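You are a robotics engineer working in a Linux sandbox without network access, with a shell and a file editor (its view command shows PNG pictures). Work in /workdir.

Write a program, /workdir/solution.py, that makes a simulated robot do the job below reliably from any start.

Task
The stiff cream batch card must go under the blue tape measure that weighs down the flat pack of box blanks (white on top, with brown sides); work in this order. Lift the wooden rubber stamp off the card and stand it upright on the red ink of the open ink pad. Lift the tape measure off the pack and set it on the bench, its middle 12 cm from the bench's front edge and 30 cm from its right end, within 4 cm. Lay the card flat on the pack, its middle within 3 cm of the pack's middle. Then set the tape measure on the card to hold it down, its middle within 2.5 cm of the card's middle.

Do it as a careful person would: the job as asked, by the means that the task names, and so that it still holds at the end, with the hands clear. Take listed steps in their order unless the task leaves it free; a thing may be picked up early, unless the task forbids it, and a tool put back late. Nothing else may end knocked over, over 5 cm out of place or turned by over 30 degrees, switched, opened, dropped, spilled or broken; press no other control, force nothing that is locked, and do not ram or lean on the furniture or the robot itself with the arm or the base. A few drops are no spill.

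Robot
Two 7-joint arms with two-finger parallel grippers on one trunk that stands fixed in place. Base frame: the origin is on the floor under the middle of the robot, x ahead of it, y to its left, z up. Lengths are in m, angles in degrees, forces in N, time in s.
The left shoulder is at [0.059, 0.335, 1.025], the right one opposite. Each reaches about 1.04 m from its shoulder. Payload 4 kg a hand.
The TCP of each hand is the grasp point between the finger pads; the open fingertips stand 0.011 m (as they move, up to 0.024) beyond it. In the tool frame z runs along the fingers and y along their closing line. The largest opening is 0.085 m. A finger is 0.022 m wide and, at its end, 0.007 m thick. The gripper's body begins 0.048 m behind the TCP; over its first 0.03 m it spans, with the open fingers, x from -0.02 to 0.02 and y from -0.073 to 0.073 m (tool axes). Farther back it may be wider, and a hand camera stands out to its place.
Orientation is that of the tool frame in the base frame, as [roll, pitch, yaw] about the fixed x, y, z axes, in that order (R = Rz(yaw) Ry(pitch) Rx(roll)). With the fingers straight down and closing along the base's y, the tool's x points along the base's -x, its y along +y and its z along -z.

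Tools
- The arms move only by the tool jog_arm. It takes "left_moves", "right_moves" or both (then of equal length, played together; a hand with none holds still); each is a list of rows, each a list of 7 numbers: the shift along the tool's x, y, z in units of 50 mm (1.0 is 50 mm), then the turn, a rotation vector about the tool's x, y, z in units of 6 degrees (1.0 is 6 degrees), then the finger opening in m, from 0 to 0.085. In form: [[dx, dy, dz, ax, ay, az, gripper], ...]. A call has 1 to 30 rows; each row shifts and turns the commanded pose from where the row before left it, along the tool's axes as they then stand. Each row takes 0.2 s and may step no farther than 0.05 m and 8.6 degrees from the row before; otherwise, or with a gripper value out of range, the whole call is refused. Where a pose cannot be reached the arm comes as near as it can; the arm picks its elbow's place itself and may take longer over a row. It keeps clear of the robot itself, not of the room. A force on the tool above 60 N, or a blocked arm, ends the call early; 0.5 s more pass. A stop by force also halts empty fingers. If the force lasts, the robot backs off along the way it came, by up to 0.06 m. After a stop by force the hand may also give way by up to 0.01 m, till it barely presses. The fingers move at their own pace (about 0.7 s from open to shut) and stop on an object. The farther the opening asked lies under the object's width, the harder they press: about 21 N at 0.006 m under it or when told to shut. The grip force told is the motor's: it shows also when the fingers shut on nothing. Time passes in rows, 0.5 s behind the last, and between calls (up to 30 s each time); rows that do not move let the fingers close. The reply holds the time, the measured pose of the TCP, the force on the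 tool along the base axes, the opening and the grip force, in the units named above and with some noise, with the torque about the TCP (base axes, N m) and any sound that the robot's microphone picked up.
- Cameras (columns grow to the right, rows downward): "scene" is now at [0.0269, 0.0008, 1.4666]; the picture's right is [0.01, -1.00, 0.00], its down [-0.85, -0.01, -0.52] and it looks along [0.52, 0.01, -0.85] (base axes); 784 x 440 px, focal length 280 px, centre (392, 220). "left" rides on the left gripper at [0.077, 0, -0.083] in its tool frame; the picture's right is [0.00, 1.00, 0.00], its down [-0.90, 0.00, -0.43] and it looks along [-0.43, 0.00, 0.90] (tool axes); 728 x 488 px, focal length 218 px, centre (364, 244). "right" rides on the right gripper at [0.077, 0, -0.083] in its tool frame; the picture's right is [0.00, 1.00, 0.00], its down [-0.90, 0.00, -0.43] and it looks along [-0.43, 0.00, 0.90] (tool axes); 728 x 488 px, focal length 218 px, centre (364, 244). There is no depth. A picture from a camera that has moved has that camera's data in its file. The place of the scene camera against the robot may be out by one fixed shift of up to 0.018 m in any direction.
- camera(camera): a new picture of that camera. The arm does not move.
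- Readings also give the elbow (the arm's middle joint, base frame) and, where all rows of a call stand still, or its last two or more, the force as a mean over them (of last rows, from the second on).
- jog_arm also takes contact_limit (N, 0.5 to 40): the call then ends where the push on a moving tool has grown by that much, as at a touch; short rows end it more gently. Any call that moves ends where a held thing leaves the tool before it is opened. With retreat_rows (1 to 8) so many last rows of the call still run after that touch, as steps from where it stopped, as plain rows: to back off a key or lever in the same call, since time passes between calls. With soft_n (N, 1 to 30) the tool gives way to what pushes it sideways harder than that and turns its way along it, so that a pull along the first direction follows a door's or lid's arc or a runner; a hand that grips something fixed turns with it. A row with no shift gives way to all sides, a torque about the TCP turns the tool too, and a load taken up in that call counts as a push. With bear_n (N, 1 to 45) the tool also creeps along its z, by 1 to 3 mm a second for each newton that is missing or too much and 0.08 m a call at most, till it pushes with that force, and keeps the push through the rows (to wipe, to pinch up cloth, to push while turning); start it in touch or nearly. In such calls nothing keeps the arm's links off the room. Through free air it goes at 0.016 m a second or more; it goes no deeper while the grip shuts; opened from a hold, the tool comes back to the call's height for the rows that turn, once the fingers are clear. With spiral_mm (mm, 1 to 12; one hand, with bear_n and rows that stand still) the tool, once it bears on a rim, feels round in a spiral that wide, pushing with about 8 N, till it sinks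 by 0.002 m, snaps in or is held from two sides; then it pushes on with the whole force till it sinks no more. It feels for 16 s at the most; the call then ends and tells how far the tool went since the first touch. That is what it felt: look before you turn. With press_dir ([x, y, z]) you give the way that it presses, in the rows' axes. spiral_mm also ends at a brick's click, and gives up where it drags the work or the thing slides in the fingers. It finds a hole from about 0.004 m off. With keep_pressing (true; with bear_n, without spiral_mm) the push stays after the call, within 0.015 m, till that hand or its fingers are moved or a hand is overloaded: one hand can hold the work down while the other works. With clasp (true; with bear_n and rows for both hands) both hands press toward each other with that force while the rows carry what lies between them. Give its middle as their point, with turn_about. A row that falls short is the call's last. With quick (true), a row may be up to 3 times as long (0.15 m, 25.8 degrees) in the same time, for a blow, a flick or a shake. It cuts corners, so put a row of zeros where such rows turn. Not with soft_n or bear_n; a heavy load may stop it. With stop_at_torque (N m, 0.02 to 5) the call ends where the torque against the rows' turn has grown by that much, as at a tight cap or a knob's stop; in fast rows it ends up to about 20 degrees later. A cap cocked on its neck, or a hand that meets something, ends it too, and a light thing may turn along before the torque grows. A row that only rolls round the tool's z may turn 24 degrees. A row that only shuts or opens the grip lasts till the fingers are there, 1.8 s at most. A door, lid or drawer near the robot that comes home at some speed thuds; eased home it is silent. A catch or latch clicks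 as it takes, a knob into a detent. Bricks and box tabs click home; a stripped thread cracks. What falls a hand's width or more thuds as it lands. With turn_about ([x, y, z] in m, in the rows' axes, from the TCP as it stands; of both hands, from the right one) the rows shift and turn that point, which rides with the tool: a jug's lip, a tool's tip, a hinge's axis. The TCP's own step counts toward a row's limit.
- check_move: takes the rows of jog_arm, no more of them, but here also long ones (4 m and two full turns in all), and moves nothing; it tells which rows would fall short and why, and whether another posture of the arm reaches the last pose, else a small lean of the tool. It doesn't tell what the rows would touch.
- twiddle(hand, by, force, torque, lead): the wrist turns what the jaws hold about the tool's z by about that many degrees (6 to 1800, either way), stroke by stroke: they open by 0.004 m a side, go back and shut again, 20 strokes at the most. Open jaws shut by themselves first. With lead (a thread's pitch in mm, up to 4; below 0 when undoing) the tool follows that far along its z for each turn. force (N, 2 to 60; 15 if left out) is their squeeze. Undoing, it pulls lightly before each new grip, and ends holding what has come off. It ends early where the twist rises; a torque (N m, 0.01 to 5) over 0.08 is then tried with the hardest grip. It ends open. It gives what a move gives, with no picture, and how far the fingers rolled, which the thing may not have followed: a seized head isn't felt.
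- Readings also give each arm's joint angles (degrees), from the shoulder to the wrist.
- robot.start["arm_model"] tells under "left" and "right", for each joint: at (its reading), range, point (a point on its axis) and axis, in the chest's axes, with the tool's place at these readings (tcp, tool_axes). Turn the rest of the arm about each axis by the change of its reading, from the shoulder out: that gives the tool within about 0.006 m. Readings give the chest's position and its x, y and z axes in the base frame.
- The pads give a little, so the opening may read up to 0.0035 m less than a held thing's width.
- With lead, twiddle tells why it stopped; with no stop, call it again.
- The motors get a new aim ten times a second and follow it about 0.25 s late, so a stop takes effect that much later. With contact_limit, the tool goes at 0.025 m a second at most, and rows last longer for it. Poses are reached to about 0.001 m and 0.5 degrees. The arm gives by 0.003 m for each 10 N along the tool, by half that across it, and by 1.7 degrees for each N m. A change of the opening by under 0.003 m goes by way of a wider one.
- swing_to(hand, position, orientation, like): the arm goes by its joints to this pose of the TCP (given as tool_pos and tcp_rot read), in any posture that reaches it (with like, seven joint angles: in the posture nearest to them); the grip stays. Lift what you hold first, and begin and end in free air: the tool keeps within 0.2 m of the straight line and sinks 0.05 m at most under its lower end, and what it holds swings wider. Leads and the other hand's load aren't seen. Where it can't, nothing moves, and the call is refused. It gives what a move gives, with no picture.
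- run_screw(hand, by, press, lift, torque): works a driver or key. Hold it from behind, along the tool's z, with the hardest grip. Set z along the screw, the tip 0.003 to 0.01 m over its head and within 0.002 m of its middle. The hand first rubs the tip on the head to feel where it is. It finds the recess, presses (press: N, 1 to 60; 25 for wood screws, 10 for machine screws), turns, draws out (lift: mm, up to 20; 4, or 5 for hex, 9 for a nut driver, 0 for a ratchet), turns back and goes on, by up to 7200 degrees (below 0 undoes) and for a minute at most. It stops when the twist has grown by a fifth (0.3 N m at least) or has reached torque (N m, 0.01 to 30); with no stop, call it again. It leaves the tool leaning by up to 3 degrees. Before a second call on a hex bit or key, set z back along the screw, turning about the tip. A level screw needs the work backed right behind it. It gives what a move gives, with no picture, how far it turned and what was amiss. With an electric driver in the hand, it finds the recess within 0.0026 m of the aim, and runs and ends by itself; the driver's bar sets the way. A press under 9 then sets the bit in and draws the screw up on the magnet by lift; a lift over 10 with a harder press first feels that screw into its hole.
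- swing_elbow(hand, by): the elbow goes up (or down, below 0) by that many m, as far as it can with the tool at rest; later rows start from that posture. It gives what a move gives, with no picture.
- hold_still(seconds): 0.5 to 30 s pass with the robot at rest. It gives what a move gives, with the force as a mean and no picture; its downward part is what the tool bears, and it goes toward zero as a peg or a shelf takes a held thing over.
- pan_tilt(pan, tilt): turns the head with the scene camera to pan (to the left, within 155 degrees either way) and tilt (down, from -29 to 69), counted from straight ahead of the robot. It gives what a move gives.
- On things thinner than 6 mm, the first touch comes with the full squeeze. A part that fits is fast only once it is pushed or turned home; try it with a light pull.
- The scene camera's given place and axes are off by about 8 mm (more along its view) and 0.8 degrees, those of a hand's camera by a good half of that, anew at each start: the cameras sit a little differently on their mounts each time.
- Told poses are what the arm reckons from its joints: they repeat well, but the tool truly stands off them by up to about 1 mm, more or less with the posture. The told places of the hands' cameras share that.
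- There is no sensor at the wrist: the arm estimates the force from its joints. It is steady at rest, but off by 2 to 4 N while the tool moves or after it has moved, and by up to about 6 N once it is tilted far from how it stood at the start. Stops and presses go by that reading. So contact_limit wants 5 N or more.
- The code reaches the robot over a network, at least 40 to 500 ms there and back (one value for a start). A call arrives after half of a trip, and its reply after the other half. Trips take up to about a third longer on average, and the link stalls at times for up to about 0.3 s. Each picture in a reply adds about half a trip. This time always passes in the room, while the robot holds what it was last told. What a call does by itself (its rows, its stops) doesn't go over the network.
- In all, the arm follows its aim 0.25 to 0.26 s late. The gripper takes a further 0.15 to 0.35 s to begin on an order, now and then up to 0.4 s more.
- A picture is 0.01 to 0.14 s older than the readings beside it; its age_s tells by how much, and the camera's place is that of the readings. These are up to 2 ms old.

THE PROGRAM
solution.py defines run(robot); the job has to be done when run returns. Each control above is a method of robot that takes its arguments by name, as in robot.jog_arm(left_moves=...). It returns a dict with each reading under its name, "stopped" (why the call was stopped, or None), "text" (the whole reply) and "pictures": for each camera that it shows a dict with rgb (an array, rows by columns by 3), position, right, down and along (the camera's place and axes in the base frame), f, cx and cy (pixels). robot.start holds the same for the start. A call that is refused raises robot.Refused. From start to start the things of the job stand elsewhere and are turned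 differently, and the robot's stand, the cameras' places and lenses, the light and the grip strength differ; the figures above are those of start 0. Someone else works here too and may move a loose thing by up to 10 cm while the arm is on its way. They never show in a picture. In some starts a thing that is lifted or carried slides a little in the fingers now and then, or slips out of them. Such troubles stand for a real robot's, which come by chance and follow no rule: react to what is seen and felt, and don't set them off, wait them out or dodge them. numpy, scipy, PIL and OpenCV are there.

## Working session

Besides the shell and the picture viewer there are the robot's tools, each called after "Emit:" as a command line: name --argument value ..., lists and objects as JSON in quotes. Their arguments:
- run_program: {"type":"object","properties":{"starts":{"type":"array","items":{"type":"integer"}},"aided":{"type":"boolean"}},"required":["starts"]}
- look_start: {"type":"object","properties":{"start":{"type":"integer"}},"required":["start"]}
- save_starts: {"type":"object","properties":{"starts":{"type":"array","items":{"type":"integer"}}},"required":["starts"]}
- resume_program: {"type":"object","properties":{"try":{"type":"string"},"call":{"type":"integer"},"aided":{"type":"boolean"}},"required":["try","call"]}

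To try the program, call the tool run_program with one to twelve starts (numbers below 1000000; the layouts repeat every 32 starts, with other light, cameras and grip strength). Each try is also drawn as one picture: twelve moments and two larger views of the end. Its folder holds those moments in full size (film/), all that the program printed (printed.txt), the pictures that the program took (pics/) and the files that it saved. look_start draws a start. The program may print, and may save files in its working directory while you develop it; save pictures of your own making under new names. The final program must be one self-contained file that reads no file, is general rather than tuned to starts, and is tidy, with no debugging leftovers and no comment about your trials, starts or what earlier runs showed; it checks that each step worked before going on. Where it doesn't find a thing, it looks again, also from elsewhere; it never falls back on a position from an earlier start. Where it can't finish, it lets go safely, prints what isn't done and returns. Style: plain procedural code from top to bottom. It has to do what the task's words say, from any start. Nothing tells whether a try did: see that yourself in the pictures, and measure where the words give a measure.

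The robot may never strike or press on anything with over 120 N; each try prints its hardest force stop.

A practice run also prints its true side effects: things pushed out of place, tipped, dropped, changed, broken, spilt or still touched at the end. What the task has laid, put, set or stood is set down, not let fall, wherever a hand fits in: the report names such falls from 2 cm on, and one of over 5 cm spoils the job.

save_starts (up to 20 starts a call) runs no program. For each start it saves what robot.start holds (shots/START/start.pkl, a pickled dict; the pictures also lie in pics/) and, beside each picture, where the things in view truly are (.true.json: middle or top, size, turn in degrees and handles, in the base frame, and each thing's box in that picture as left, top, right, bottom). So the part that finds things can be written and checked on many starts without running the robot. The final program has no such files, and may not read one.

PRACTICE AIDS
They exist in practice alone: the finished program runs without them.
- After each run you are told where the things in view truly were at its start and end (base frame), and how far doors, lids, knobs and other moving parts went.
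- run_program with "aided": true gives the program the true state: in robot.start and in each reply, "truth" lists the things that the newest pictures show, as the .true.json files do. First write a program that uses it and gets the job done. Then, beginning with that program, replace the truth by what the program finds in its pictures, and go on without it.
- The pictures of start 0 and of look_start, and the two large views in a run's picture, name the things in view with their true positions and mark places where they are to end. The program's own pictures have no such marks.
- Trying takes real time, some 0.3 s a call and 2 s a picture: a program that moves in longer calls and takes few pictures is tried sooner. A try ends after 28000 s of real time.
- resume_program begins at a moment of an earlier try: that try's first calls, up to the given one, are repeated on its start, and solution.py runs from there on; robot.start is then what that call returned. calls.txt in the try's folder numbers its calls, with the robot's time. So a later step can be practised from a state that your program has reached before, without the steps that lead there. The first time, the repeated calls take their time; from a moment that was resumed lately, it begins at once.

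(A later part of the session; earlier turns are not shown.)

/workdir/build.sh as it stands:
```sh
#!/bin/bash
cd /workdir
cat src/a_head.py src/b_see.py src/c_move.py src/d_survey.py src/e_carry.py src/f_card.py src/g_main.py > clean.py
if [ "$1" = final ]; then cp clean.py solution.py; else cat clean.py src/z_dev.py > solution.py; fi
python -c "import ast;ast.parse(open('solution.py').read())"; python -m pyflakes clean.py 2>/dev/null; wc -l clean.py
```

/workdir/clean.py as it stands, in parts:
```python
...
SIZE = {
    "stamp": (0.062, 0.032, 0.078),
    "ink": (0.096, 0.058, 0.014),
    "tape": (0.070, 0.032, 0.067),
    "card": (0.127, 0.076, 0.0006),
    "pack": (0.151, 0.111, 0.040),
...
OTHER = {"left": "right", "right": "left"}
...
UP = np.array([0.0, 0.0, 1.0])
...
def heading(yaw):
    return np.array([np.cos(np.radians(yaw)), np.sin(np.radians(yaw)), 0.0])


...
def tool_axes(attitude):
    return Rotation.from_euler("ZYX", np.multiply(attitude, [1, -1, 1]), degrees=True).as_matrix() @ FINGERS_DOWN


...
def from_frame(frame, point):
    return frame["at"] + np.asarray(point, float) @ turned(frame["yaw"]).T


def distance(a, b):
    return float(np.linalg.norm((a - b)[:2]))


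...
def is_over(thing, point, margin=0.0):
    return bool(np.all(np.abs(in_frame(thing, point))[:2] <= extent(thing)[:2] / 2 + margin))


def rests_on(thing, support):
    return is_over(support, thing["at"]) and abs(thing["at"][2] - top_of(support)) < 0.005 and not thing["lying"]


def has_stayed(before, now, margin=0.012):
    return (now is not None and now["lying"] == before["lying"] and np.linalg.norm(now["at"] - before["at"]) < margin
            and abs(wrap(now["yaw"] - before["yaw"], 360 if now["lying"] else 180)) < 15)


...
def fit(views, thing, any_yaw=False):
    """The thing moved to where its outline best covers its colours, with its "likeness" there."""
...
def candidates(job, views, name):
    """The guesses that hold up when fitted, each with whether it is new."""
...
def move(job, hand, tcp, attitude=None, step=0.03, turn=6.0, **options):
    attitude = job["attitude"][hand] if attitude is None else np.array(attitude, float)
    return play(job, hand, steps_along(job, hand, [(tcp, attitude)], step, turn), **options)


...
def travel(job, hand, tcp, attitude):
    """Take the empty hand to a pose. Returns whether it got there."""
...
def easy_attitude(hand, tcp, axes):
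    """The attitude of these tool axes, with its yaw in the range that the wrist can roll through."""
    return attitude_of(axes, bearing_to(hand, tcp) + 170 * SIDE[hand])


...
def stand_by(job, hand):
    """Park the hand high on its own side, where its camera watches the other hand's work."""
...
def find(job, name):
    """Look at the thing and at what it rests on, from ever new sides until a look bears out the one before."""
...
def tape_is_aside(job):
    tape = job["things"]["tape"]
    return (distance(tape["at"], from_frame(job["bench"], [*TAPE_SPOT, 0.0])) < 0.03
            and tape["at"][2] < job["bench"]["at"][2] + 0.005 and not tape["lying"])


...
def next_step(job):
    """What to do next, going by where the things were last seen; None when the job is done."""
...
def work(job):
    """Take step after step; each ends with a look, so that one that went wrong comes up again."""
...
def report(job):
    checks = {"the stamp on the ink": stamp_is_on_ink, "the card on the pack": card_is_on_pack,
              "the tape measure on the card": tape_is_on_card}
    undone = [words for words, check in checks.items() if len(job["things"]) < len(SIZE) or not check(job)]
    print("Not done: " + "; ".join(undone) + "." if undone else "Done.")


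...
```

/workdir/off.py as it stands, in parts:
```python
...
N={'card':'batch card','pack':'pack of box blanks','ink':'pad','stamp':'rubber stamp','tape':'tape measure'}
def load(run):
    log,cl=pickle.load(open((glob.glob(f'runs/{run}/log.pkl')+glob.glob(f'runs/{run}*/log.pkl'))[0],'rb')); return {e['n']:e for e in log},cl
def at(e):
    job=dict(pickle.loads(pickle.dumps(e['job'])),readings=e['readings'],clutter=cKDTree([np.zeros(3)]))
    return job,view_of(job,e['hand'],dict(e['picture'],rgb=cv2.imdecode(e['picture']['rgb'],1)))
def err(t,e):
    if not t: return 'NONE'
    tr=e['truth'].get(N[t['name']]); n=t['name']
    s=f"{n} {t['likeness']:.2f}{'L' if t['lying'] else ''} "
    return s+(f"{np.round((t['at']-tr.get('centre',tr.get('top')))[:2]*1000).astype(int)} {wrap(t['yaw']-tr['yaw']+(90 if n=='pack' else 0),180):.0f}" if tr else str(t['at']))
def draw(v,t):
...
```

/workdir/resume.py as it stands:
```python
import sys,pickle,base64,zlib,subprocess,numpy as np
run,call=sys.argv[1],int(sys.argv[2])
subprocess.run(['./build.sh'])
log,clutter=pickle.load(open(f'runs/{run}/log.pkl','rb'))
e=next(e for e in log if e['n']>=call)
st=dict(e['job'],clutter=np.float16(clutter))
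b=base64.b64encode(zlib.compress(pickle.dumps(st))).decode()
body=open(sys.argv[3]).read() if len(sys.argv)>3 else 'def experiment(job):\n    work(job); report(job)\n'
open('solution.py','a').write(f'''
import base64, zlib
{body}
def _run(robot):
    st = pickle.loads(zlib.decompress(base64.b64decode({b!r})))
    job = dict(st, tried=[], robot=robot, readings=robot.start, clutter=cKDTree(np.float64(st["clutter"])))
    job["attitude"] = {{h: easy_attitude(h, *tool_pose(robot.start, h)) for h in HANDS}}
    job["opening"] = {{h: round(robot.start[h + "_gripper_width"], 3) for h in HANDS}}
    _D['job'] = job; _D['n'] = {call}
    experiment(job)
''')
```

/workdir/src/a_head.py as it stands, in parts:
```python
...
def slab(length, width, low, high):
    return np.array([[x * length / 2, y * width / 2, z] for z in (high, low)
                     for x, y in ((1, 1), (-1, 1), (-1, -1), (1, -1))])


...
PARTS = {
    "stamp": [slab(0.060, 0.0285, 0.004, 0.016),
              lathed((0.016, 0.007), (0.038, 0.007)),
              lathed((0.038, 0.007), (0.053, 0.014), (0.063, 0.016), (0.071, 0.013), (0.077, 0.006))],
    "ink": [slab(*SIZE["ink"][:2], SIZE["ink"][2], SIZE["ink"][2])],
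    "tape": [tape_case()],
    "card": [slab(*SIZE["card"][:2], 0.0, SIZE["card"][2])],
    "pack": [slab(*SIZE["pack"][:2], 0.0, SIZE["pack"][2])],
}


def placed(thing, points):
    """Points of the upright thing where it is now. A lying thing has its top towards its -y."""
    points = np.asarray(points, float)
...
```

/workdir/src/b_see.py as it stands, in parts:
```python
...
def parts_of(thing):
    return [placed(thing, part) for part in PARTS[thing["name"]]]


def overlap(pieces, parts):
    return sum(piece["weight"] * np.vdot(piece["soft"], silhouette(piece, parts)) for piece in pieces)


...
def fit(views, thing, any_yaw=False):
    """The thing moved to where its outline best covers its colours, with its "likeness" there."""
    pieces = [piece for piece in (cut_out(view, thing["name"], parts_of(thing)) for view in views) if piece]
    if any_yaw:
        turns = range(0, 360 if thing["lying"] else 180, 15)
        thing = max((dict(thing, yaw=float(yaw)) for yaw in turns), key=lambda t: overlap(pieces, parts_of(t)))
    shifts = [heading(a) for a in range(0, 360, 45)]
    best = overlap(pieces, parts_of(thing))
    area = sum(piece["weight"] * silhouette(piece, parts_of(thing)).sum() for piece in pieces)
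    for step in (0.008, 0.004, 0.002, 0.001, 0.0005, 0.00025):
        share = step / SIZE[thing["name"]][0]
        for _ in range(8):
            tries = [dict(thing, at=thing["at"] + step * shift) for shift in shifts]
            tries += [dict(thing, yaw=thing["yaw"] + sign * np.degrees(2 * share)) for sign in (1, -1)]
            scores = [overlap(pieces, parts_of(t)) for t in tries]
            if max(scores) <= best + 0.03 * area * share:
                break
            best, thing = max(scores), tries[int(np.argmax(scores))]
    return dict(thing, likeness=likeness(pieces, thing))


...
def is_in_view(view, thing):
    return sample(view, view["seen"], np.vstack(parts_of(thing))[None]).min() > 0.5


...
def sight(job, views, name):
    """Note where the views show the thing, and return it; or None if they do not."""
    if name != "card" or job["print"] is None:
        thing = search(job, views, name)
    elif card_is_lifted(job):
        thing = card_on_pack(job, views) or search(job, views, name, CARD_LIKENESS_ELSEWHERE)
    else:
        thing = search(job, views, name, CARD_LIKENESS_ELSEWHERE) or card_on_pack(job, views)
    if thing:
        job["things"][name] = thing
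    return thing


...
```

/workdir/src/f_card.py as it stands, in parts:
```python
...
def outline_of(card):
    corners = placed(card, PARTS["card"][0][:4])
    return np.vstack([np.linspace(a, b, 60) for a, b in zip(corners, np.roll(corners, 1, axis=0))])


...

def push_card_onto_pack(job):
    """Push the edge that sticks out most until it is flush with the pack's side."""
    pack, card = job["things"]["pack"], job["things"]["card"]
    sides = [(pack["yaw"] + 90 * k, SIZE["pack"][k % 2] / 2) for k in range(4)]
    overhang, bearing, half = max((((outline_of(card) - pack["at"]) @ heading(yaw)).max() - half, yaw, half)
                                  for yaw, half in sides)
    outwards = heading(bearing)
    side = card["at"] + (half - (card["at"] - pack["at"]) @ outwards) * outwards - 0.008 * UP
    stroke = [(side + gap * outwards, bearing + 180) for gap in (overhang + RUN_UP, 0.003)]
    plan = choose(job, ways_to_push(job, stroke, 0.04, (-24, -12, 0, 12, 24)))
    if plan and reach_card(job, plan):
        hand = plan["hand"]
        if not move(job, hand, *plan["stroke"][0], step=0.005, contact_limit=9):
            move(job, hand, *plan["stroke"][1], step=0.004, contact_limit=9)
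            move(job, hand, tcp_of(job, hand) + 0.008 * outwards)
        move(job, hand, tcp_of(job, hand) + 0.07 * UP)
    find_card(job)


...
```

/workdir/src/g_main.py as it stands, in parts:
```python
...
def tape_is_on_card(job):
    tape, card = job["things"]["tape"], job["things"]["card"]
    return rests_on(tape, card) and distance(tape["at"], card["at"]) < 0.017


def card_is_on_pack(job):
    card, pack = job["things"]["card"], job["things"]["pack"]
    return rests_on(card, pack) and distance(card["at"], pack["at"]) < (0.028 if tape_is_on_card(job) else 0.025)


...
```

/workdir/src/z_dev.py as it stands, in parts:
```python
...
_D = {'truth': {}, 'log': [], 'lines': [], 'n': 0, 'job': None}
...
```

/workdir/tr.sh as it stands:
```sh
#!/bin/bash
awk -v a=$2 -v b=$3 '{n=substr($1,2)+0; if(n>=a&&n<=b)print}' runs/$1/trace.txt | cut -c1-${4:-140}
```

```bash
cd /workdir && cat runs/021_start64/trace.txt | cut -c1-170 | head -70
```

```text
[105 181s] STEP push_card_to_edge
[106 181s]    choose right 1.65 [-90. -24.   0.] [-90. -24.   0.] 0.04 [0.64  0.048 0.804]
[109 185s]    sight card 2 [ 0.64 -0.03  0.78] 90 L=0.78 err [0 0] -0
[112 189s]    sight card 2 NONE
[114 195s]    touch [0.6409 0.046  0.8051] [-1.8, -0.7, 0.4] 0.0403
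[120 206s]    truth batch  [ 0.64 -0.08  0.78] yaw -90.0 d [  0 -50   0] tilt 0
[120 206s]    sight card right [ 0.639 -0.079  0.78 ] 90 L=0.96 err [-1  1] 0
[120 206s] STEP push_card_to_edge
[121 206s]    choose right 4.46 [-90.   8.   0.] [-90.   8.   0.] 0.04 [ 0.629 -0.162  0.803]
[124 211s]    sight card 2 [ 0.639 -0.081  0.78 ] 90 L=0.92 err [-1 -1] -0
[127 215s]    sight card 2 [ 0.64  -0.079  0.78 ] 90 L=0.89 err [0 1] 0
[129 221s]    touch [ 0.6296 -0.1614  0.8039] [-0.8, 0.2, 0.3] 0.0403
[135 232s]    truth batch  [ 0.637 -0.019  0.78 ] yaw -90.0 d [-3 61  0] tilt 0
[135 232s]    sight card right [ 0.637 -0.017  0.78 ] 90 L=0.96 err [0 2] 0
[135 232s] STEP push_card_to_edge
[136 232s]    choose right 2.21 [-180.  -16.    0.] [-180.  -16.    0.] 0.05 [ 0.692 -0.005  0.803]
[139 236s]    sight card 2 [ 0.638 -0.02   0.78 ] 90 L=0.96 err [ 1 -1] -0
[142 240s]    sight card 2 [ 0.637 -0.02   0.78 ] 90 L=0.89 err [ 0 -1] 0
[144 246s]    touch [ 0.6923 -0.0053  0.8034] [-0.7, 0.8, -0.5] 0.0499
[150 258s]    truth batch  [ 0.562 -0.019  0.78 ] yaw -90.0 d [-75   0   0] tilt 0
[150 258s]    sight card right [ 0.561 -0.017  0.78 ] 89 L=0.97 err [-1  2] -1
[150 258s] STEP lift_card_onto_pack
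[152 272s]    swing right True [-30.  69. -19. 121. -92.  72. -80.]
[156 277s]    sight card 2 [ 0.562 -0.019  0.78 ] 89 L=0.88 err [0 0] -1
[159 281s]    sight card 2 [ 0.562 -0.019  0.78 ] 89 L=0.90 err [0 0] -1
[160 285s]    pinch True 0.0008 [-2.9, -0.9, -0.9]
[160 285s]    lay [0.665 0.14  0.858] [-21.   5.  76.] card [ 0.561 -0.017  0.78 ] 89 0.97 err [-1  2] -1
[162 289s]    truth batch  [0.631 0.091 0.871] yaw -90.0 d [ 69 110  91] tilt 0
[162 289s]    sight pack left [0.699 0.25  0.78 ] 90 L=0.96 err [-1  0] -0
[162 289s]    lay [0.664 0.14  0.855] [-21.   5.  76.] card [0.631 0.091 0.87 ] 89 0.95 err [0 0] -1
[168 318s]    swing right True [-34.   6.   8. 107. -45.  67. 100.]
[170 321s]    truth batch  [0.698 0.193 0.82 ] yaw -90.0 d [ 67 102 -51] tilt 0
[170 321s]    sight pack left [0.699 0.245 0.78 ] 91 L=0.80 err [-1 -5] 1
[170 321s]    sight card left [0.696 0.193 0.82 ] 91 L=0.97 err [-2  0] 1
[172 326s]    sight pack 2 [0.7   0.244 0.78 ] 91 L=0.75 err [ 0 -6] 1
[172 326s]    sight card 2 [0.697 0.193 0.82 ] 91 L=0.96 err [-1  0] 1
[172 326s] STEP push_card_onto_pack
[173 326s]    choose left 2.41 [91.  0.  0.] [91.  0.  0.] 0.04 [0.698 0.106 0.834]
[176 332s]    sight card 2 [0.697 0.191 0.82 ] 91 L=0.82 err [-1 -2] 1
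[179 340s]    sight card 2 NONE
[185 355s]    truth batch  [0.697 0.229 0.82 ] yaw -89.0 d [-1 36  0] tilt 0
[185 355s]    sight pack left [0.699 0.245 0.78 ] 91 L=0.92 err [-1 -5] 1
[185 355s]    sight card left [0.697 0.228 0.82 ] 91 L=0.95 err [ 0 -1] -0
[187 360s]    sight pack 2 [0.7   0.246 0.78 ] 90 L=0.91 err [ 0 -4] 0
[187 360s]    sight card 2 [0.697 0.229 0.82 ] 90 L=0.95 err [0 0] -1
[187 360s] STEP set_tape_on_card
[188 360s]    choose left 2.77 [149. -40.   0.] [150. -40.   0.]  [ 0.671 -0.246  0.82 ]
[190 369s]    sight tape left [ 0.671 -0.246  0.78 ] 149 L=0.89 err [-1  1] -1
[193 372s]    sight tape 2 [ 0.672 -0.247  0.78 ] 151 L=0.79 err [0 0] 1
[195 378s]    pick_up True 0.032
[196 378s]    carry 1.22 rise 0.025 [150. -40.   0.]
[225 408s]    sight pack left [0.698 0.246 0.78 ] 91 L=0.95 err [-2 -4] 1
[225 408s]    sight card left [0.696 0.229 0.82 ] 450 L=0.96 err [-1  0] -1
[231 414s]    sight pack 2 [0.7   0.249 0.78 ] 90 L=0.93 err [ 0 -1] -0
[231 414s]    sight card 2 [0.696 0.228 0.82 ] 450 L=0.88 err [-1 -1] -1
[233 424s]    touch [0.6961 0.2284 0.8631] [-0.7, -1.1, -1.6] 0.032
[237 430s]    truth tape m [0.698 0.227 0.854] yaw -31.0 d [  1  -1 -23] tilt 1
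[237 430s]    sight pack left [0.7   0.247 0.78 ] 90 L=0.93 err [ 0 -3] -0
[237 430s]    sight card left [0.696 0.229 0.82 ] 91 L=0.93 err [-1  0] 0
[237 430s]    sight tape left [0.696 0.228 0.82 ] 509 L=0.86 err [-2  1] 0
[239 450s]    swing left True [-28.   6.  14. 107. -45.  67. 100.]
[241 453s]    sight ink right [ 0.755 -0.157  0.78 ] 6 L=0.96 err [0 2] -1
[241 453s]    sight stamp right [ 0.751 -0.157  0.794] 5 L=0.97 err [-1  1] -0
[241 453s] END cpu 26
```

```bash
cd /workdir && for d in runs/018* runs/019*; do echo "$d: $(grep -E 'sight pack|STEP (lift|push_card_onto|set_tape_on)' $d/trace.txt | sed -E 's/.*err (\[[^]]*\]).*/\1/; s/.*STEP (....).*/\1/; s/.*NONE/N/' | tr -s ' ' | paste -sd' ')"; done; grep -h 'truth batch' runs/01[4-9]*/trace.txt | awk '$0 ~ /0\.82 \]/' | awk -F'd \\[' '{split($2,a," "); if (a[3]+0==0) print}' | grep -vE 'd \[ ?-?[0-4] +[0-9]+ +0\]' | head -20
```

```text
runs/018_start41: [-1 1] lift [0 1] [ 0 -3] [ 0 -3] push [ 0 -3] [ 0 -3] set_ [ 0 -4] [-3 1] [ 0 -3]
runs/018_start47: [1 4] lift [1 1] [0 0] [0 0] [0 0] [1 0] [1 0] push [-1 0] [0 1] set_ set_ [ 0 -3] [1 0] [-1 0] [-1 0]
runs/018_start55: [ 1 -1] [ 1 -2] [ 1 -1] lift N [ 0 -3] [ 1 -4] push [ 0 -3] [ 1 -4] set_ set_ [-3 -3] [ 0 -2] [ 0 -3]
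runs/018_start60: [-1 3] lift [0 2] [-2 -1] [-2 -2] push [-2 0] [-2 0] set_ [ 1 -1] [ 0 -3] [-2 0]
runs/018_start61: [0 1] lift [-1 0] [-1 -2] [-1 -3] push [-1 -2] [-1 -1] set_ [-2 -2] [1 1] [-2 -2]
runs/018_start62: [-1 1] lift [-1 1] [-1 -3] [-1 -3] push [-1 0] [-1 0] set_ [-1 1] [0 2] [-1 0]
runs/019_start47: [1 4] lift [1 1] [-1 -1] [ 0 -1] [-1 -1] push [-1 0] [-1 0] set_ [ 0 -2] [1 5] [-1 -1]
runs/019_start63: [-1 2] lift [-2 1] [-1 -3] [-2 -5] push [-2 -4] [-2 -3] set_ [-2 -4] [-1 6] [-1 -2]
runs/019_start64: [ 1 -1]
runs/019_start65: [0 1] lift [-1 1] [-1 -3] [ -1 -13] push [-1 -3] [-1 -2] set_ [2 0] [1 0] [2 0] [2 0] [1 0] [ 0 -2]
runs/019_start66: [2 3] lift [2 0] [ 0 -2] [ 0 -3] push [ 0 -2] [ 0 -2] set_ [-1 -4] [ 2 -1] [ 0 -2]
runs/019_start67: [2 1] lift [1 0] [ 1 -1] [ 1 -2] push [ 1 -1] [ 1 -1] set_ [ 1 -3] [2 0] [ 0 -1]
[144 308s]    truth batch  [0.729 0.296 0.82 ] yaw -130.0 d [ 32 113   0] tilt 0
[147 313s]    truth batch  [0.805 0.386 0.82 ] yaw -139.0 d [76 90  0] tilt 0
[149 315s]    truth batch  [0.854 0.396 0.82 ] yaw -129.0 d [49 10  0] tilt 0
[167 341s]    truth batch  [0.863 0.393 0.82 ] yaw -131.0 d [ 8 -3  0] tilt 0
[133 254s]    truth batch  [0.66  0.338 0.82 ] yaw -116.0 d [ 5 36  0] tilt 0
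[164 255s]    truth batch  [0.593 0.251 0.82 ] yaw -89.0 d [-8 50  0] tilt 0
[146 262s]    truth batch  [0.588 0.235 0.82 ] yaw -89.0 d [-11  37   0] tilt 0
```

```bash
cd /workdir && ./tr.sh 019_start65 130 156 | cut -c1-150; python - <<'EOF'
def sub(path, old, new):
    s = open(path).read()
    assert s.count(old) == 1, (path, old, s.count(old))
    open(path, 'w').write(s.replace(old, new))
sub('src/b_see.py', '''    if thing:
        job["things"][name] = thing
    return thing
''', '''    if name == "pack" and has_stayed(before, thing, 0.015) and is_over(before, job["things"]["card"]["at"], 0.02):
        return before                   # measured before the card blurred its outline
    if thing:
        job["things"][name] = thing
    return thing
''')
sub('src/b_see.py', '''    if name != "card" or job["print"] is None:
''', '''    before = job["things"].get(name)
    if name != "card" or job["print"] is None:
''')
sub('src/f_card.py', '''def push_card_onto_pack(job):
    """Push the edge that sticks out most until it is flush with the pack's side."""
    pack, card = job["things"]["pack"], job["things"]["card"]
    sides = [(pack["yaw"] + 90 * k, SIZE["pack"][k % 2] / 2) for k in range(4)]
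    overhang, bearing, half = max((((outline_of(card) - pack["at"]) @ heading(yaw)).max() - half, yaw, half)
                                  for yaw, half in sides)
''', '''def worst_overhang(job):
    """How far the card sticks out over a side of the pack; that side's bearing and distance from the middle."""
    pack, card = job["things"]["pack"], job["things"]["card"]
    sides = [(pack["yaw"] + 90 * k, SIZE["pack"][k % 2] / 2) for k in range(4)]
    return max((((outline_of(card) - pack["at"]) @ heading(yaw)).max() - half, yaw, half) for yaw, half in sides)


def push_card_onto_pack(job):
    """Push the edge that sticks out most until it is flush with the pack's side."""
    pack, card = job["things"]["pack"], job["things"]["card"]
    overhang, bearing, half = worst_overhang(job)
''')
sub('src/g_main.py', '''    card, pack = job["things"]["card"], job["things"]["pack"]
    return rests_on(card, pack) and distance(card["at"], pack["at"]) < (0.028 if tape_is_on_card(job) else 0.025)
''', '''    """A card that offers no edge to push, being flush or weighed down, is given more leeway."""
    card, pack = job["things"]["card"], job["things"]["pack"]
    settled = tape_is_on_card(job) or worst_overhang(job)[0] < 0.005
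    return rests_on(card, pack) and distance(card["at"], pack["at"]) < (0.028 if settled else 0.022)
''')
EOF
./build.sh
```

```text
[130 214s]    truth batch  [0.528 0.089 0.871] yaw -90.0 d [ 66 120  91] tilt 0
[130 214s]    sight pack left [0.599 0.251 0.782] 91 L=1.00 err [-1  1] 1
[130 214s]    lay [0.562 0.14  0.857] [-21.   6.  76.] card [0.529 0.088 0.872] 91 1.0 err [ 1 -1] 1
[136 239s]    swing right True [-31.   6.  11. 107. -45.  67. 100.]
[138 242s]    truth batch  [0.599 0.198 0.82 ] yaw -90.0 d [ 71 109 -51] tilt 0
[138 242s]    sight pack left [0.599 0.247 0.782] 91 L=0.84 err [-1 -3] 1
[138 242s]    sight card left [0.598 0.198 0.822] 91 L=0.92 err [-1  0] 1
[140 247s]    sight pack 2 [0.599 0.237 0.782] 91 L=0.69 err [ -1 -13] 1
[140 247s]    sight card 2 [0.598 0.198 0.822] 91 L=0.91 err [-1  0] 1
[140 247s] STEP push_card_onto_pack
[141 247s]    choose left 1.74 [91.  0.  0.] [91.  0.  0.]
[144 254s]    sight card 2 [0.596 0.197 0.822] 92 L=0.78 err [-3 -1] 2
[146 262s]    truth batch  [0.588 0.235 0.82 ] yaw -89.0 d [-11  37   0] tilt 0
[147 262s]    sight card 2 NONE
[153 276s]    sight pack left [0.599 0.247 0.782] 91 L=0.99 err [-1 -3] 1
[153 276s]    sight card left [0.587 0.234 0.822] 93 L=0.86 err [-1 -1] 2
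[155 282s]    sight pack 2 [0.599 0.248 0.782] 91 L=0.99 err [-1 -2] 1
[155 282s]    sight card 2 [0.587 0.234 0.822] 92 L=0.90 err [-1 -1] 1
[155 282s] STEP set_tape_on_card
1423 clean.py
```

```bash
cd /workdir && cat > x5.py <<'EOF'
def knock(job, name, hand, z, sign):
    t = job["things"][name]; b = t["yaw"] + 90 * sign
    stand_by(job, OTHER[hand])
    start = t["at"] + (z + 0.02) * UP - 0.05 * heading(b)
    att = easy_attitude(hand, start, tool_axes((b if np.cos(np.radians(b)) < 0 else b + 180, -10, 0)))
    job["opening"][hand] = 0.001
    travel(job, hand, start + 0.08 * UP, att); move(job, hand, start)
    move(job, hand, start + 0.075 * heading(b), step=0.05); move(job, hand, start + 0.075 * heading(b) + 0.1 * UP)
    job["opening"][hand] = 0.085
    find(job, name)
def experiment(job):
    knock(job, "stamp", "right", 0.06, 1 if heading(job["things"]["stamp"]["yaw"] + 90)[0] > 0 else -1)
    while not tape_is_aside(job) and len(_D.get('steps', [])) < 7: next_step(job)(job)
    knock(job, "tape", "right", 0.055, 1 if heading(job["things"]["tape"]["yaw"] + 90)[0] > 0 else -1)
    work(job); report(job)
EOF
python resume.py 019_start63 19 x5.py; grep -n "bench" runs/019_start63/trace.txt | head -2; ./tr.sh 019_start63 15 24
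```

```text
1423 clean.py
7:[19 47s] bench [ 0.5541 -0.5542  0.781 ] 0.52
[19 47s] calib 21 0.95 z 0.781
[19 47s]    sight pack 8 [0.699 0.252 0.781] 90 L=0.92 err [-1  2] 0
[19 47s]    sight ink 8 [ 0.824 -0.168  0.781] 22 L=0.98 err [2 2] 1
[19 47s]    sight card 8 [ 0.641 -0.03   0.781] 90 L=0.96 err [1 0] 0
[19 47s]    sight stamp 8 [ 0.642 -0.03   0.781] 90 L=0.90 err [2 0] 0
[19 47s]    sight tape 8 [0.698 0.209 0.821] 89 L=0.72 err [-2 -1] -1
[19 47s] bench [ 0.5541 -0.5542  0.781 ] 0.52
[19 47s] STEP stand_stamp_on_ink
[20 47s]    choose right 2.53 [-120.  -30.    0.] [-188.  -30.    0.]
[22 55s]    sight stamp right [ 0.641 -0.031  0.781] 90 L=0.95 err [ 1 -1] 0
```

Emit:
resume_program --try "019_start63" --call 19 --aided true

```text
start 63: the program crashed; ended at 47 s after 0 calls; force stops 0; side effects: none; picture: runs/022_start63/film.png
truly, at the start (base frame, m): rubber stamp middle [0.64, -0.03, 0.82], turned -90.0 degrees; pad top [0.822, -0.17, 0.794], turned 21.0 degrees; tape measure middle [0.7, 0.21, 0.853], turned -90.0 degrees; batch card middle [0.64, -0.03, 0.78], turned -90.0 degrees; pack of box blanks middle [0.7, 0.25, 0.8], turned 0.0 degrees
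truly, at the end (base frame, m): rubber stamp middle [0.64, -0.03, 0.82], turned -90.0 degrees; pad top [0.822, -0.17, 0.794], turned 21.0 degrees; tape measure middle [0.7, 0.21, 0.853], turned -90.0 degrees; checking bench top top [0.69, 0.3, 0.78], turned -90.0 degrees; batch card middle [0.64, -0.03, 0.78], turned -90.0 degrees; pack of box blanks middle [0.7, 0.25, 0.8], turned 0.0 degrees; ink pad middle [0.809, -0.136, 0.788], turned 21.0 degrees; sample box flap middle [0.867, 0.13, 0.876], turned to -0.0 degrees (shut 0.0, open 150.0); sample box middle [0.87, 0.13, 0.828], turned -90.0 degrees; marker pen middle [0.968, 0.0, 0.789], turned -107.0 degrees; empty bulb box flap middle [0.913, 0.21, 0.901], turned to 125.0 degrees (shut 0.0, open 150.0); empty bulb box middle [0.87, 0.21, 0.828], turned -90.0 degrees; sponge middle [0.88, -0.38, 0.796]
truly, parts that move: sample box flap turns from 0 (shut) to 150 (open) degrees: -0 at the start, -0 to -0 on the way, -0 at the end; empty bulb box flap turns from 0 (shut) to 150 (open) degrees: 125 at the start, 125 to 125 on the way, 125 at the end; empty bulb box flap turns from 0 (shut) to 150 (open) degrees: 125 at the start, 125 to 125 on the way, 125 at the end; empty bulb box flap turns from 0 (shut) to 150 (open) degrees: 125 at the start, 125 to 125 on the way, 125 at the end
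0 steps [19 47s] END cpu 0
Traceback (most recent call last):
  File "solution.py", line 1495, in run
    _run(_Robot(robot))
    ~~~~^^^^^^^^^^^^^^^
  File "solution.py", line 1525, in _run
    experiment(job)
    ~~~~~~~~~~^^^^^
  File "solution.py", line 1514, in experiment
    knock(job, "stamp", "right", 0.06, 1 if heading(job["things"]["stamp"]["yaw"] + 90)[0] > 0 else -1)
                                                    ~~~~~~~~~~~~~^^^^^^^^^
KeyError: 'stamp'
```

```bash
cd /workdir && cat runs/022_start63/trace.txt | cut -c1-170 | head -90
```

```text
[19 47s] END cpu 0
```

```bash
cd /workdir && sed -i "s/e=next(e for e in log if e\['n'\]>=call)/e=next(e for e in log if e['n']>=call and len(e['job']['things'])==5)/" resume.py && python resume.py 019_start63 19 x5.py
```

```text
1423 clean.py
```

Emit:
resume_program --try "019_start63" --call 19 --aided true

```text
start 63: the program crashed; ended at 111 s after 28 calls; force stops 0; side effects: stamp tipped; picture: runs/023_start63/film.png
truly, at the start (base frame, m): rubber stamp middle [0.64, -0.03, 0.82], turned -90.0 degrees; pad top [0.822, -0.17, 0.794], turned 21.0 degrees; tape measure middle [0.7, 0.21, 0.853], turned -90.0 degrees; batch card middle [0.64, -0.03, 0.78], turned -90.0 degrees; pack of box blanks middle [0.7, 0.25, 0.8], turned 0.0 degrees
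truly, at the end (base frame, m): rubber stamp middle [0.689, -0.03, 0.796], turned -90.0 degrees; pad top [0.822, -0.17, 0.794], turned 21.0 degrees; tape measure middle [0.7, 0.21, 0.853], turned -90.0 degrees; checking bench top top [0.69, 0.3, 0.78], turned -90.0 degrees; batch card middle [0.64, -0.03, 0.78], turned -90.0 degrees; pack of box blanks middle [0.7, 0.25, 0.8], turned 0.0 degrees; ink pad middle [0.809, -0.136, 0.788], turned 21.0 degrees; sample box flap middle [0.867, 0.13, 0.876], turned to -0.0 degrees (shut 0.0, open 150.0); sample box middle [0.87, 0.13, 0.828], turned -90.0 degrees; marker pen middle [0.968, 0.0, 0.789], turned -107.0 degrees; sponge middle [0.88, -0.38, 0.796]; empty bulb box middle [0.87, 0.21, 0.828], turned -90.0 degrees; empty bulb box flap middle [0.913, 0.21, 0.901], turned to 125.0 degrees (shut 0.0, open 150.0)
truly, parts that move: sample box flap turns from 0 (shut) to 150 (open) degrees: -0 at the start, -0 to -0 on the way, -0 at the end; empty bulb box flap turns from 0 (shut) to 150 (open) degrees: 125 at the start, 125 to 125 on the way, 125 at the end; empty bulb box flap turns from 0 (shut) to 150 (open) degrees: 125 at the start, 125 to 125 on the way, 125 at the end; empty bulb box flap turns from 0 (shut) to 150 (open) degrees: 125 at the start, 125 to 125 on the way, 125 at the end; print button slides from 0 (shut) to 4 (open) mm: -0 at the start, -0 to -0 on the way, -0 at the end
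0 steps [47 111s] END cpu 4
Traceback (most recent call last):
  File "solution.py", line 1495, in run
    _run(_Robot(robot))
    ~~~~^^^^^^^^^^^^^^^
  File "solution.py", line 1525, in _run
    experiment(job)
    ~~~~~~~~~~^^^^^
  File "solution.py", line 1514, in experiment
    knock(job, "stamp", "right", 0.06, 1 if heading(job["things"]["stamp"]["yaw"] + 90)[0] > 0 else -1)
    ~~~~~^^^^^^^^^^^^^^^^^^^^^^^^^^^^^^^^^^^^^^^^^^^^^^^^^^^^^^^^^^^^^^^^^^^^^^^^^^^^^^^^^^^^^^^^^^^^^^
  File "solution.py", line 1512, in knock
    find(job, name)
    ~~~~^^^^^^^^^^^
  File "solution.py", line 778, in find
    raise GiveUp("cannot see the " + (missing or names)[-1])
<run_path>.GiveUp: cannot see the stamp
```

```bash
cd /workdir && cat runs/023_start63/trace.txt | cut -c1-170 | head -100
```

```text
[25 59s]    truth rubber [ 0.689 -0.03   0.796] yaw -90.0 d [ 49   0 -24] tilt 90
[25 59s]    sight stamp right NONE
[27 63s]    sight stamp 2 NONE
[29 67s]    sight stamp 2 NONE
[34 79s]    sight stamp 2 NONE
[37 86s]    sight stamp 2 NONE
[40 94s]    sight stamp 2 [ 0.695 -0.032  0.781] 4 L=0.52 err [ 6 -2] -86
[43 102s]    sight stamp 2 NONE
[47 111s]    sight stamp 2 NONE
[47 111s] END cpu 4
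```

```bash
cd /workdir && cat > t20.py <<'EOF'
from off import *
log,_=load(sys.argv[1]); name=sys.argv[2]
ims=[]
for n,e in log.items():
    job,v=at(e); tr=e['truth'][N[name]]
    if tr.get('tilt',0)<45: continue
    best=max((fit([v],dict(name=name,at=np.array([*tr['centre'][:2],job['bench']['at'][2]]),yaw=tr['yaw']+k,lying=True)) for k in (0,180)),key=lambda t:t['likeness'])
    print(n,e['hand'],err(best,e),round(best['yaw']),'|',[err(t,e) for t,_ in candidates(job,[v],name)])
    ims.append(draw(v,best))
ims=ims[:8]
while len(ims)%2: ims.append(ims[0]*0)
cv2.imwrite('view/m.png',np.vstack([np.hstack(ims[i:i+2]) for i in range(0,len(ims),2)]))
EOF
python t20.py 023_start63 stamp
```

```text
25 right stamp 0.39L [-1  1] 1 91 | []
27 right stamp 0.43L [0 0] 1 91 | []
29 right stamp 0.38L [0 2] 0 90 | []
33 left stamp 0.31L [1 0] -0 90 | []
34 right stamp 0.15L [-2  1] 1 91 | []
37 left stamp 0.50L [-4  0] 1 91 | ['stamp 0.54 [ 6 -2] -86', 'stamp 0.51L [-4  0] 0']
40 right stamp 0.43L [0 0] 1 91 | ['stamp 0.51 [ 7 -2] -82']
43 left stamp 0.43L [-2 -1] 0 90 | []
47 right stamp 0.40L [0 0] 1 91 | ['stamp 0.51 [ 7 -3] -84', 'stamp 0.51 [ 7 -3] -83']
```

View /workdir/view/m.png

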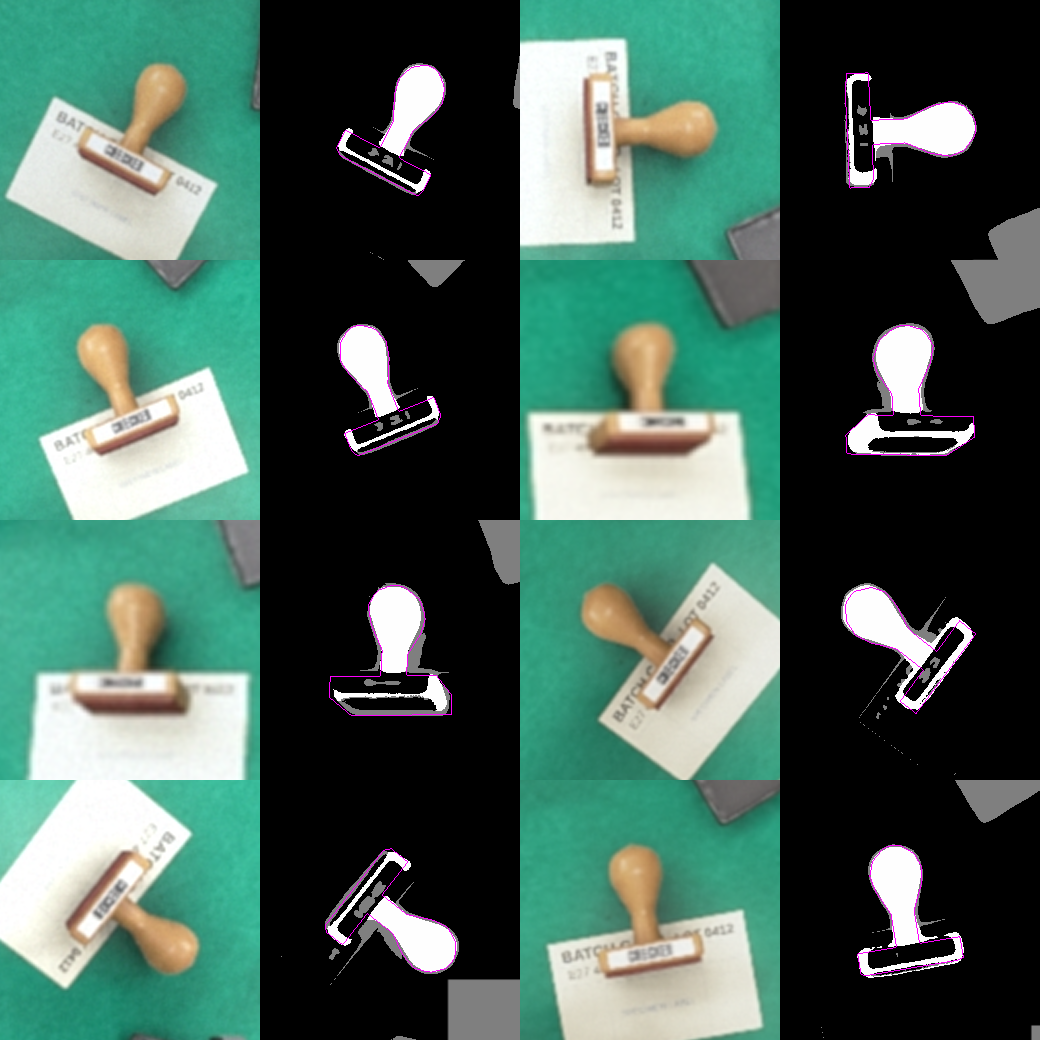

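```bash
cd /workdir && python - <<'EOF'
def sub(path, old, new):
    s = open(path).read()
    assert s.count(old) == 1, (path, old, s.count(old))
    open(path, 'w').write(s.replace(old, new))
sub('src/a_head.py', '''    "pack": [slab(*SIZE["pack"][:2], 0.0, SIZE["pack"][2])],
}
''', '''    "pack": [slab(*SIZE["pack"][:2], 0.0, SIZE["pack"][2])],
}
# A lying stamp has its label uppermost, which leaves only the ends of its block looking wooden.
LYING_PARTS = dict(PARTS, stamp=[slab(0.006, 0.0285, 0.004, 0.016) + [x, 0, 0] for x in (-0.027, 0.027)]
                   + PARTS["stamp"][1:])
''')
sub('src/b_see.py', '''for part in PARTS[thing["name"]]]''', '''for part in (LYING_PARTS if thing["lying"] else PARTS)[thing["name"]]]''')
EOF
./build.sh; python t20.py 023_start63 stamp
cat > t21.py <<'EOF'
from off import *
for run in sys.argv[1:]:
    log,_=load(run); out=[]
    for n,e in log.items():
        job,v=at(e); tr=e['truth'].get(N['stamp'])
        if len(job['things'])<5 or not tr or e['readings'][e['hand']+'_gripper_width']<0.06: continue
        t=job['things']['stamp']
        if distance(t['at'],np.array(tr['centre']))>0.01 or distance(v['eye'],t['at'])>0.2 or not is_in_view(v,t): continue
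        c=[t for t,_ in candidates(job,[v],'stamp')]
        out.append(f"{n}:{max([t['likeness'] for t in c if not t['lying']],default=0):.2f}/{max([t['likeness'] for t in c if t['lying']],default=0):.2f}")
    print(run,' '.join(out))
EOF
python t21.py 019_start63 019_start64 019_start65 019_start66 019_start67 019_start47 018_start41 018_start55 018_start60
```

```text
1426 clean.py
25 right stamp 0.75L [0 1] 1 91 | []
27 right stamp 0.72L [0 0] 1 91 | []
29 right stamp 0.74L [1 2] 0 90 | []
33 left stamp 0.57L [ 2 -1] 0 90 | []
34 right stamp 0.49L [-1  1] 1 91 | []
37 left stamp 0.81L [-2  0] 2 92 | ['stamp 0.54 [ 6 -2] -86']
40 right stamp 0.78L [1 0] 1 91 | ['stamp 0.51 [ 7 -2] -82']
43 left stamp 0.81L [-1 -1] 0 90 | []
47 right stamp 0.77L [0 0] 1 91 | ['stamp 0.51 [ 7 -3] -84', 'stamp 0.51 [ 7 -3] -83']
019_start63 22:0.95/0.00 25:0.97/0.00 55:0.99/0.65 166:0.88/0.56 168:0.88/0.00 218:0.98/0.65
019_start64 21:0.51/0.00 24:0.00/0.00 56:0.97/0.00 103:0.94/0.00 105:0.91/0.00 109:0.87/0.00 117:0.90/0.00 121:0.85/0.00 132:0.90/0.00 136:0.88/0.00 144:0.90/0.00 159:0.90/0.00 163:0.88/0.00 171:0.90/0.00 175:0.85/0.00 186:0.90/0.00 190:0.85/0.00 201:0.90/0.00
019_start65 30:0.99/0.00 33:1.00/0.00 59:1.00/0.62 107:0.96/0.00 222:1.00/0.62
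019_start66 22:0.97/0.00 25:0.99/0.00 57:0.98/0.61 212:0.98/0.61
019_start67 21:0.99/0.00 24:0.98/0.00 58:0.99/0.00 211:0.99/0.00
019_start47 21:1.00/0.00 24:0.98/0.00 58:1.00/0.60 104:0.96/0.00 163:0.93/0.62 165:0.92/0.53 217:1.00/0.61
018_start41 21:0.98/0.00 24:0.99/0.00 56:0.99/0.63 212:0.99/0.63
018_start55 21:0.91/0.00 24:0.86/0.00 54:0.96/0.59 257:0.96/0.59
018_start60 32:0.98/0.00 34:0.99/0.00 64:1.00/0.00 226:1.00/0.00
```

```bash
cd /workdir && python - <<'EOF'
def sub(path, old, new):
    s = open(path).read()
    assert s.count(old) == 1, (path, old, s.count(old))
    open(path, 'w').write(s.replace(old, new))
sub('src/b_see.py', '''        turns = range(0, 360 if thing["lying"] else 180, 15)
        thing = max((dict(thing, yaw=float(yaw)) for yaw in turns), key=lambda t: overlap(pieces, parts_of(t)))
''', '''        turns = [dict(thing, yaw=float(yaw)) for yaw in range(0, 360 if thing["lying"] else 180, 15)]
        if thing["lying"]:              # the place guessed may be that of its top end
            turns += [dict(t, at=from_frame(t, [0.0, 0.016, 0.0])) for t in turns]
        thing = max(turns, key=lambda t: overlap(pieces, parts_of(t)))
''')
EOF
./build.sh; python t20.py 023_start63 stamp; ./tr.sh 019_start64 18 27 | cut -c1-140; cat t11.py; python t11.py 019_start64 stamp 21 23 24 56
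```

```text
1428 clean.py
25 right stamp 0.75L [0 1] 1 91 | ['stamp 0.76L [0 1] 1']
27 right stamp 0.72L [0 0] 1 91 | ['stamp 0.71L [0 0] 1']
29 right stamp 0.74L [1 2] 0 90 | ['stamp 0.74L [1 2] 0']
33 left stamp 0.57L [ 2 -1] 0 90 | ['stamp 0.57L [2 0] 0']
34 right stamp 0.49L [-1  1] 1 91 | []
37 left stamp 0.81L [-2  0] 2 92 | ['stamp 0.54 [ 6 -2] -86', 'stamp 0.80L [-2  0] 1']
40 right stamp 0.78L [1 0] 1 91 | ['stamp 0.51 [ 7 -2] -82', 'stamp 0.78L [1 0] 1']
43 left stamp 0.81L [-1 -1] 0 90 | ['stamp 0.80L [-1 -1] 0']
47 right stamp 0.77L [0 0] 1 91 | ['stamp 0.51 [ 7 -3] -84', 'stamp 0.51 [ 7 -3] -83', 'stamp 0.77L [0 0] 1']
[18 51s] calib 21 1.0 z 0.7804
[18 51s]    sight pack 8 [0.701 0.249 0.78 ] 89 L=0.91 err [ 1 -1] -1
[18 51s]    sight ink 8 [ 0.753 -0.156  0.78 ] 7 L=0.96 err [-2  3] 0
[18 51s]    sight card 8 [ 0.64  -0.029  0.78 ] 90 L=0.92 err [0 1] -0
[18 51s]    sight stamp 8 [ 0.641 -0.029  0.78 ] 90 L=0.87 err [1 1] -0
[18 51s]    sight tape 8 [0.7   0.207 0.82 ] 88 L=0.71 err [ 0 -3] -2
[18 51s] bench [ 0.5485 -0.5445  0.7804] -0.12
[18 51s] STEP stand_stamp_on_ink
[19 51s]    choose right 2.47 [-105.  -20.    0.] [-188.  -20.    0.]
[21 60s]    sight stamp right [ 0.641 -0.029  0.78 ] 90 L=0.51 err [1 1] -0
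[24 62s]    sight stamp 2 NONE
[26 70s]    pick_up True 0.0312
[27 70s]    carry 0.99 rise 0.055 [-188.  -20.    0.]
from off import *
import sys
run=sys.argv[1]; name=sys.argv[2]
L,_=load(run); ims=[]
for n in map(int,sys.argv[3:]):
    job,v=at(L[n]); t=job['things'][name]
    d=draw(v,t); f=fit([v],t); print(n,v['hand'],err(f,L[n]))
    full=cv2.resize((v['rgb'][:,:,::-1]*(0.5+0.5*v['seen'][...,None])).astype(np.uint8),(388,260),interpolation=cv2.INTER_AREA)
    ims.append(np.hstack([full,d]))
while len(ims)%2: ims.append(np.zeros_like(ims[0]))
cv2.imwrite('view/m.png',np.vstack([np.hstack(ims[i:i+2]) for i in range(0,len(ims),2)]))
21 right stamp 0.51 [1 1] -0
23 left stamp 0.65 [-2  2] -39
24 right stamp 0.35 [0 1] -0
56 right stamp 0.97 [0 1] -0
```

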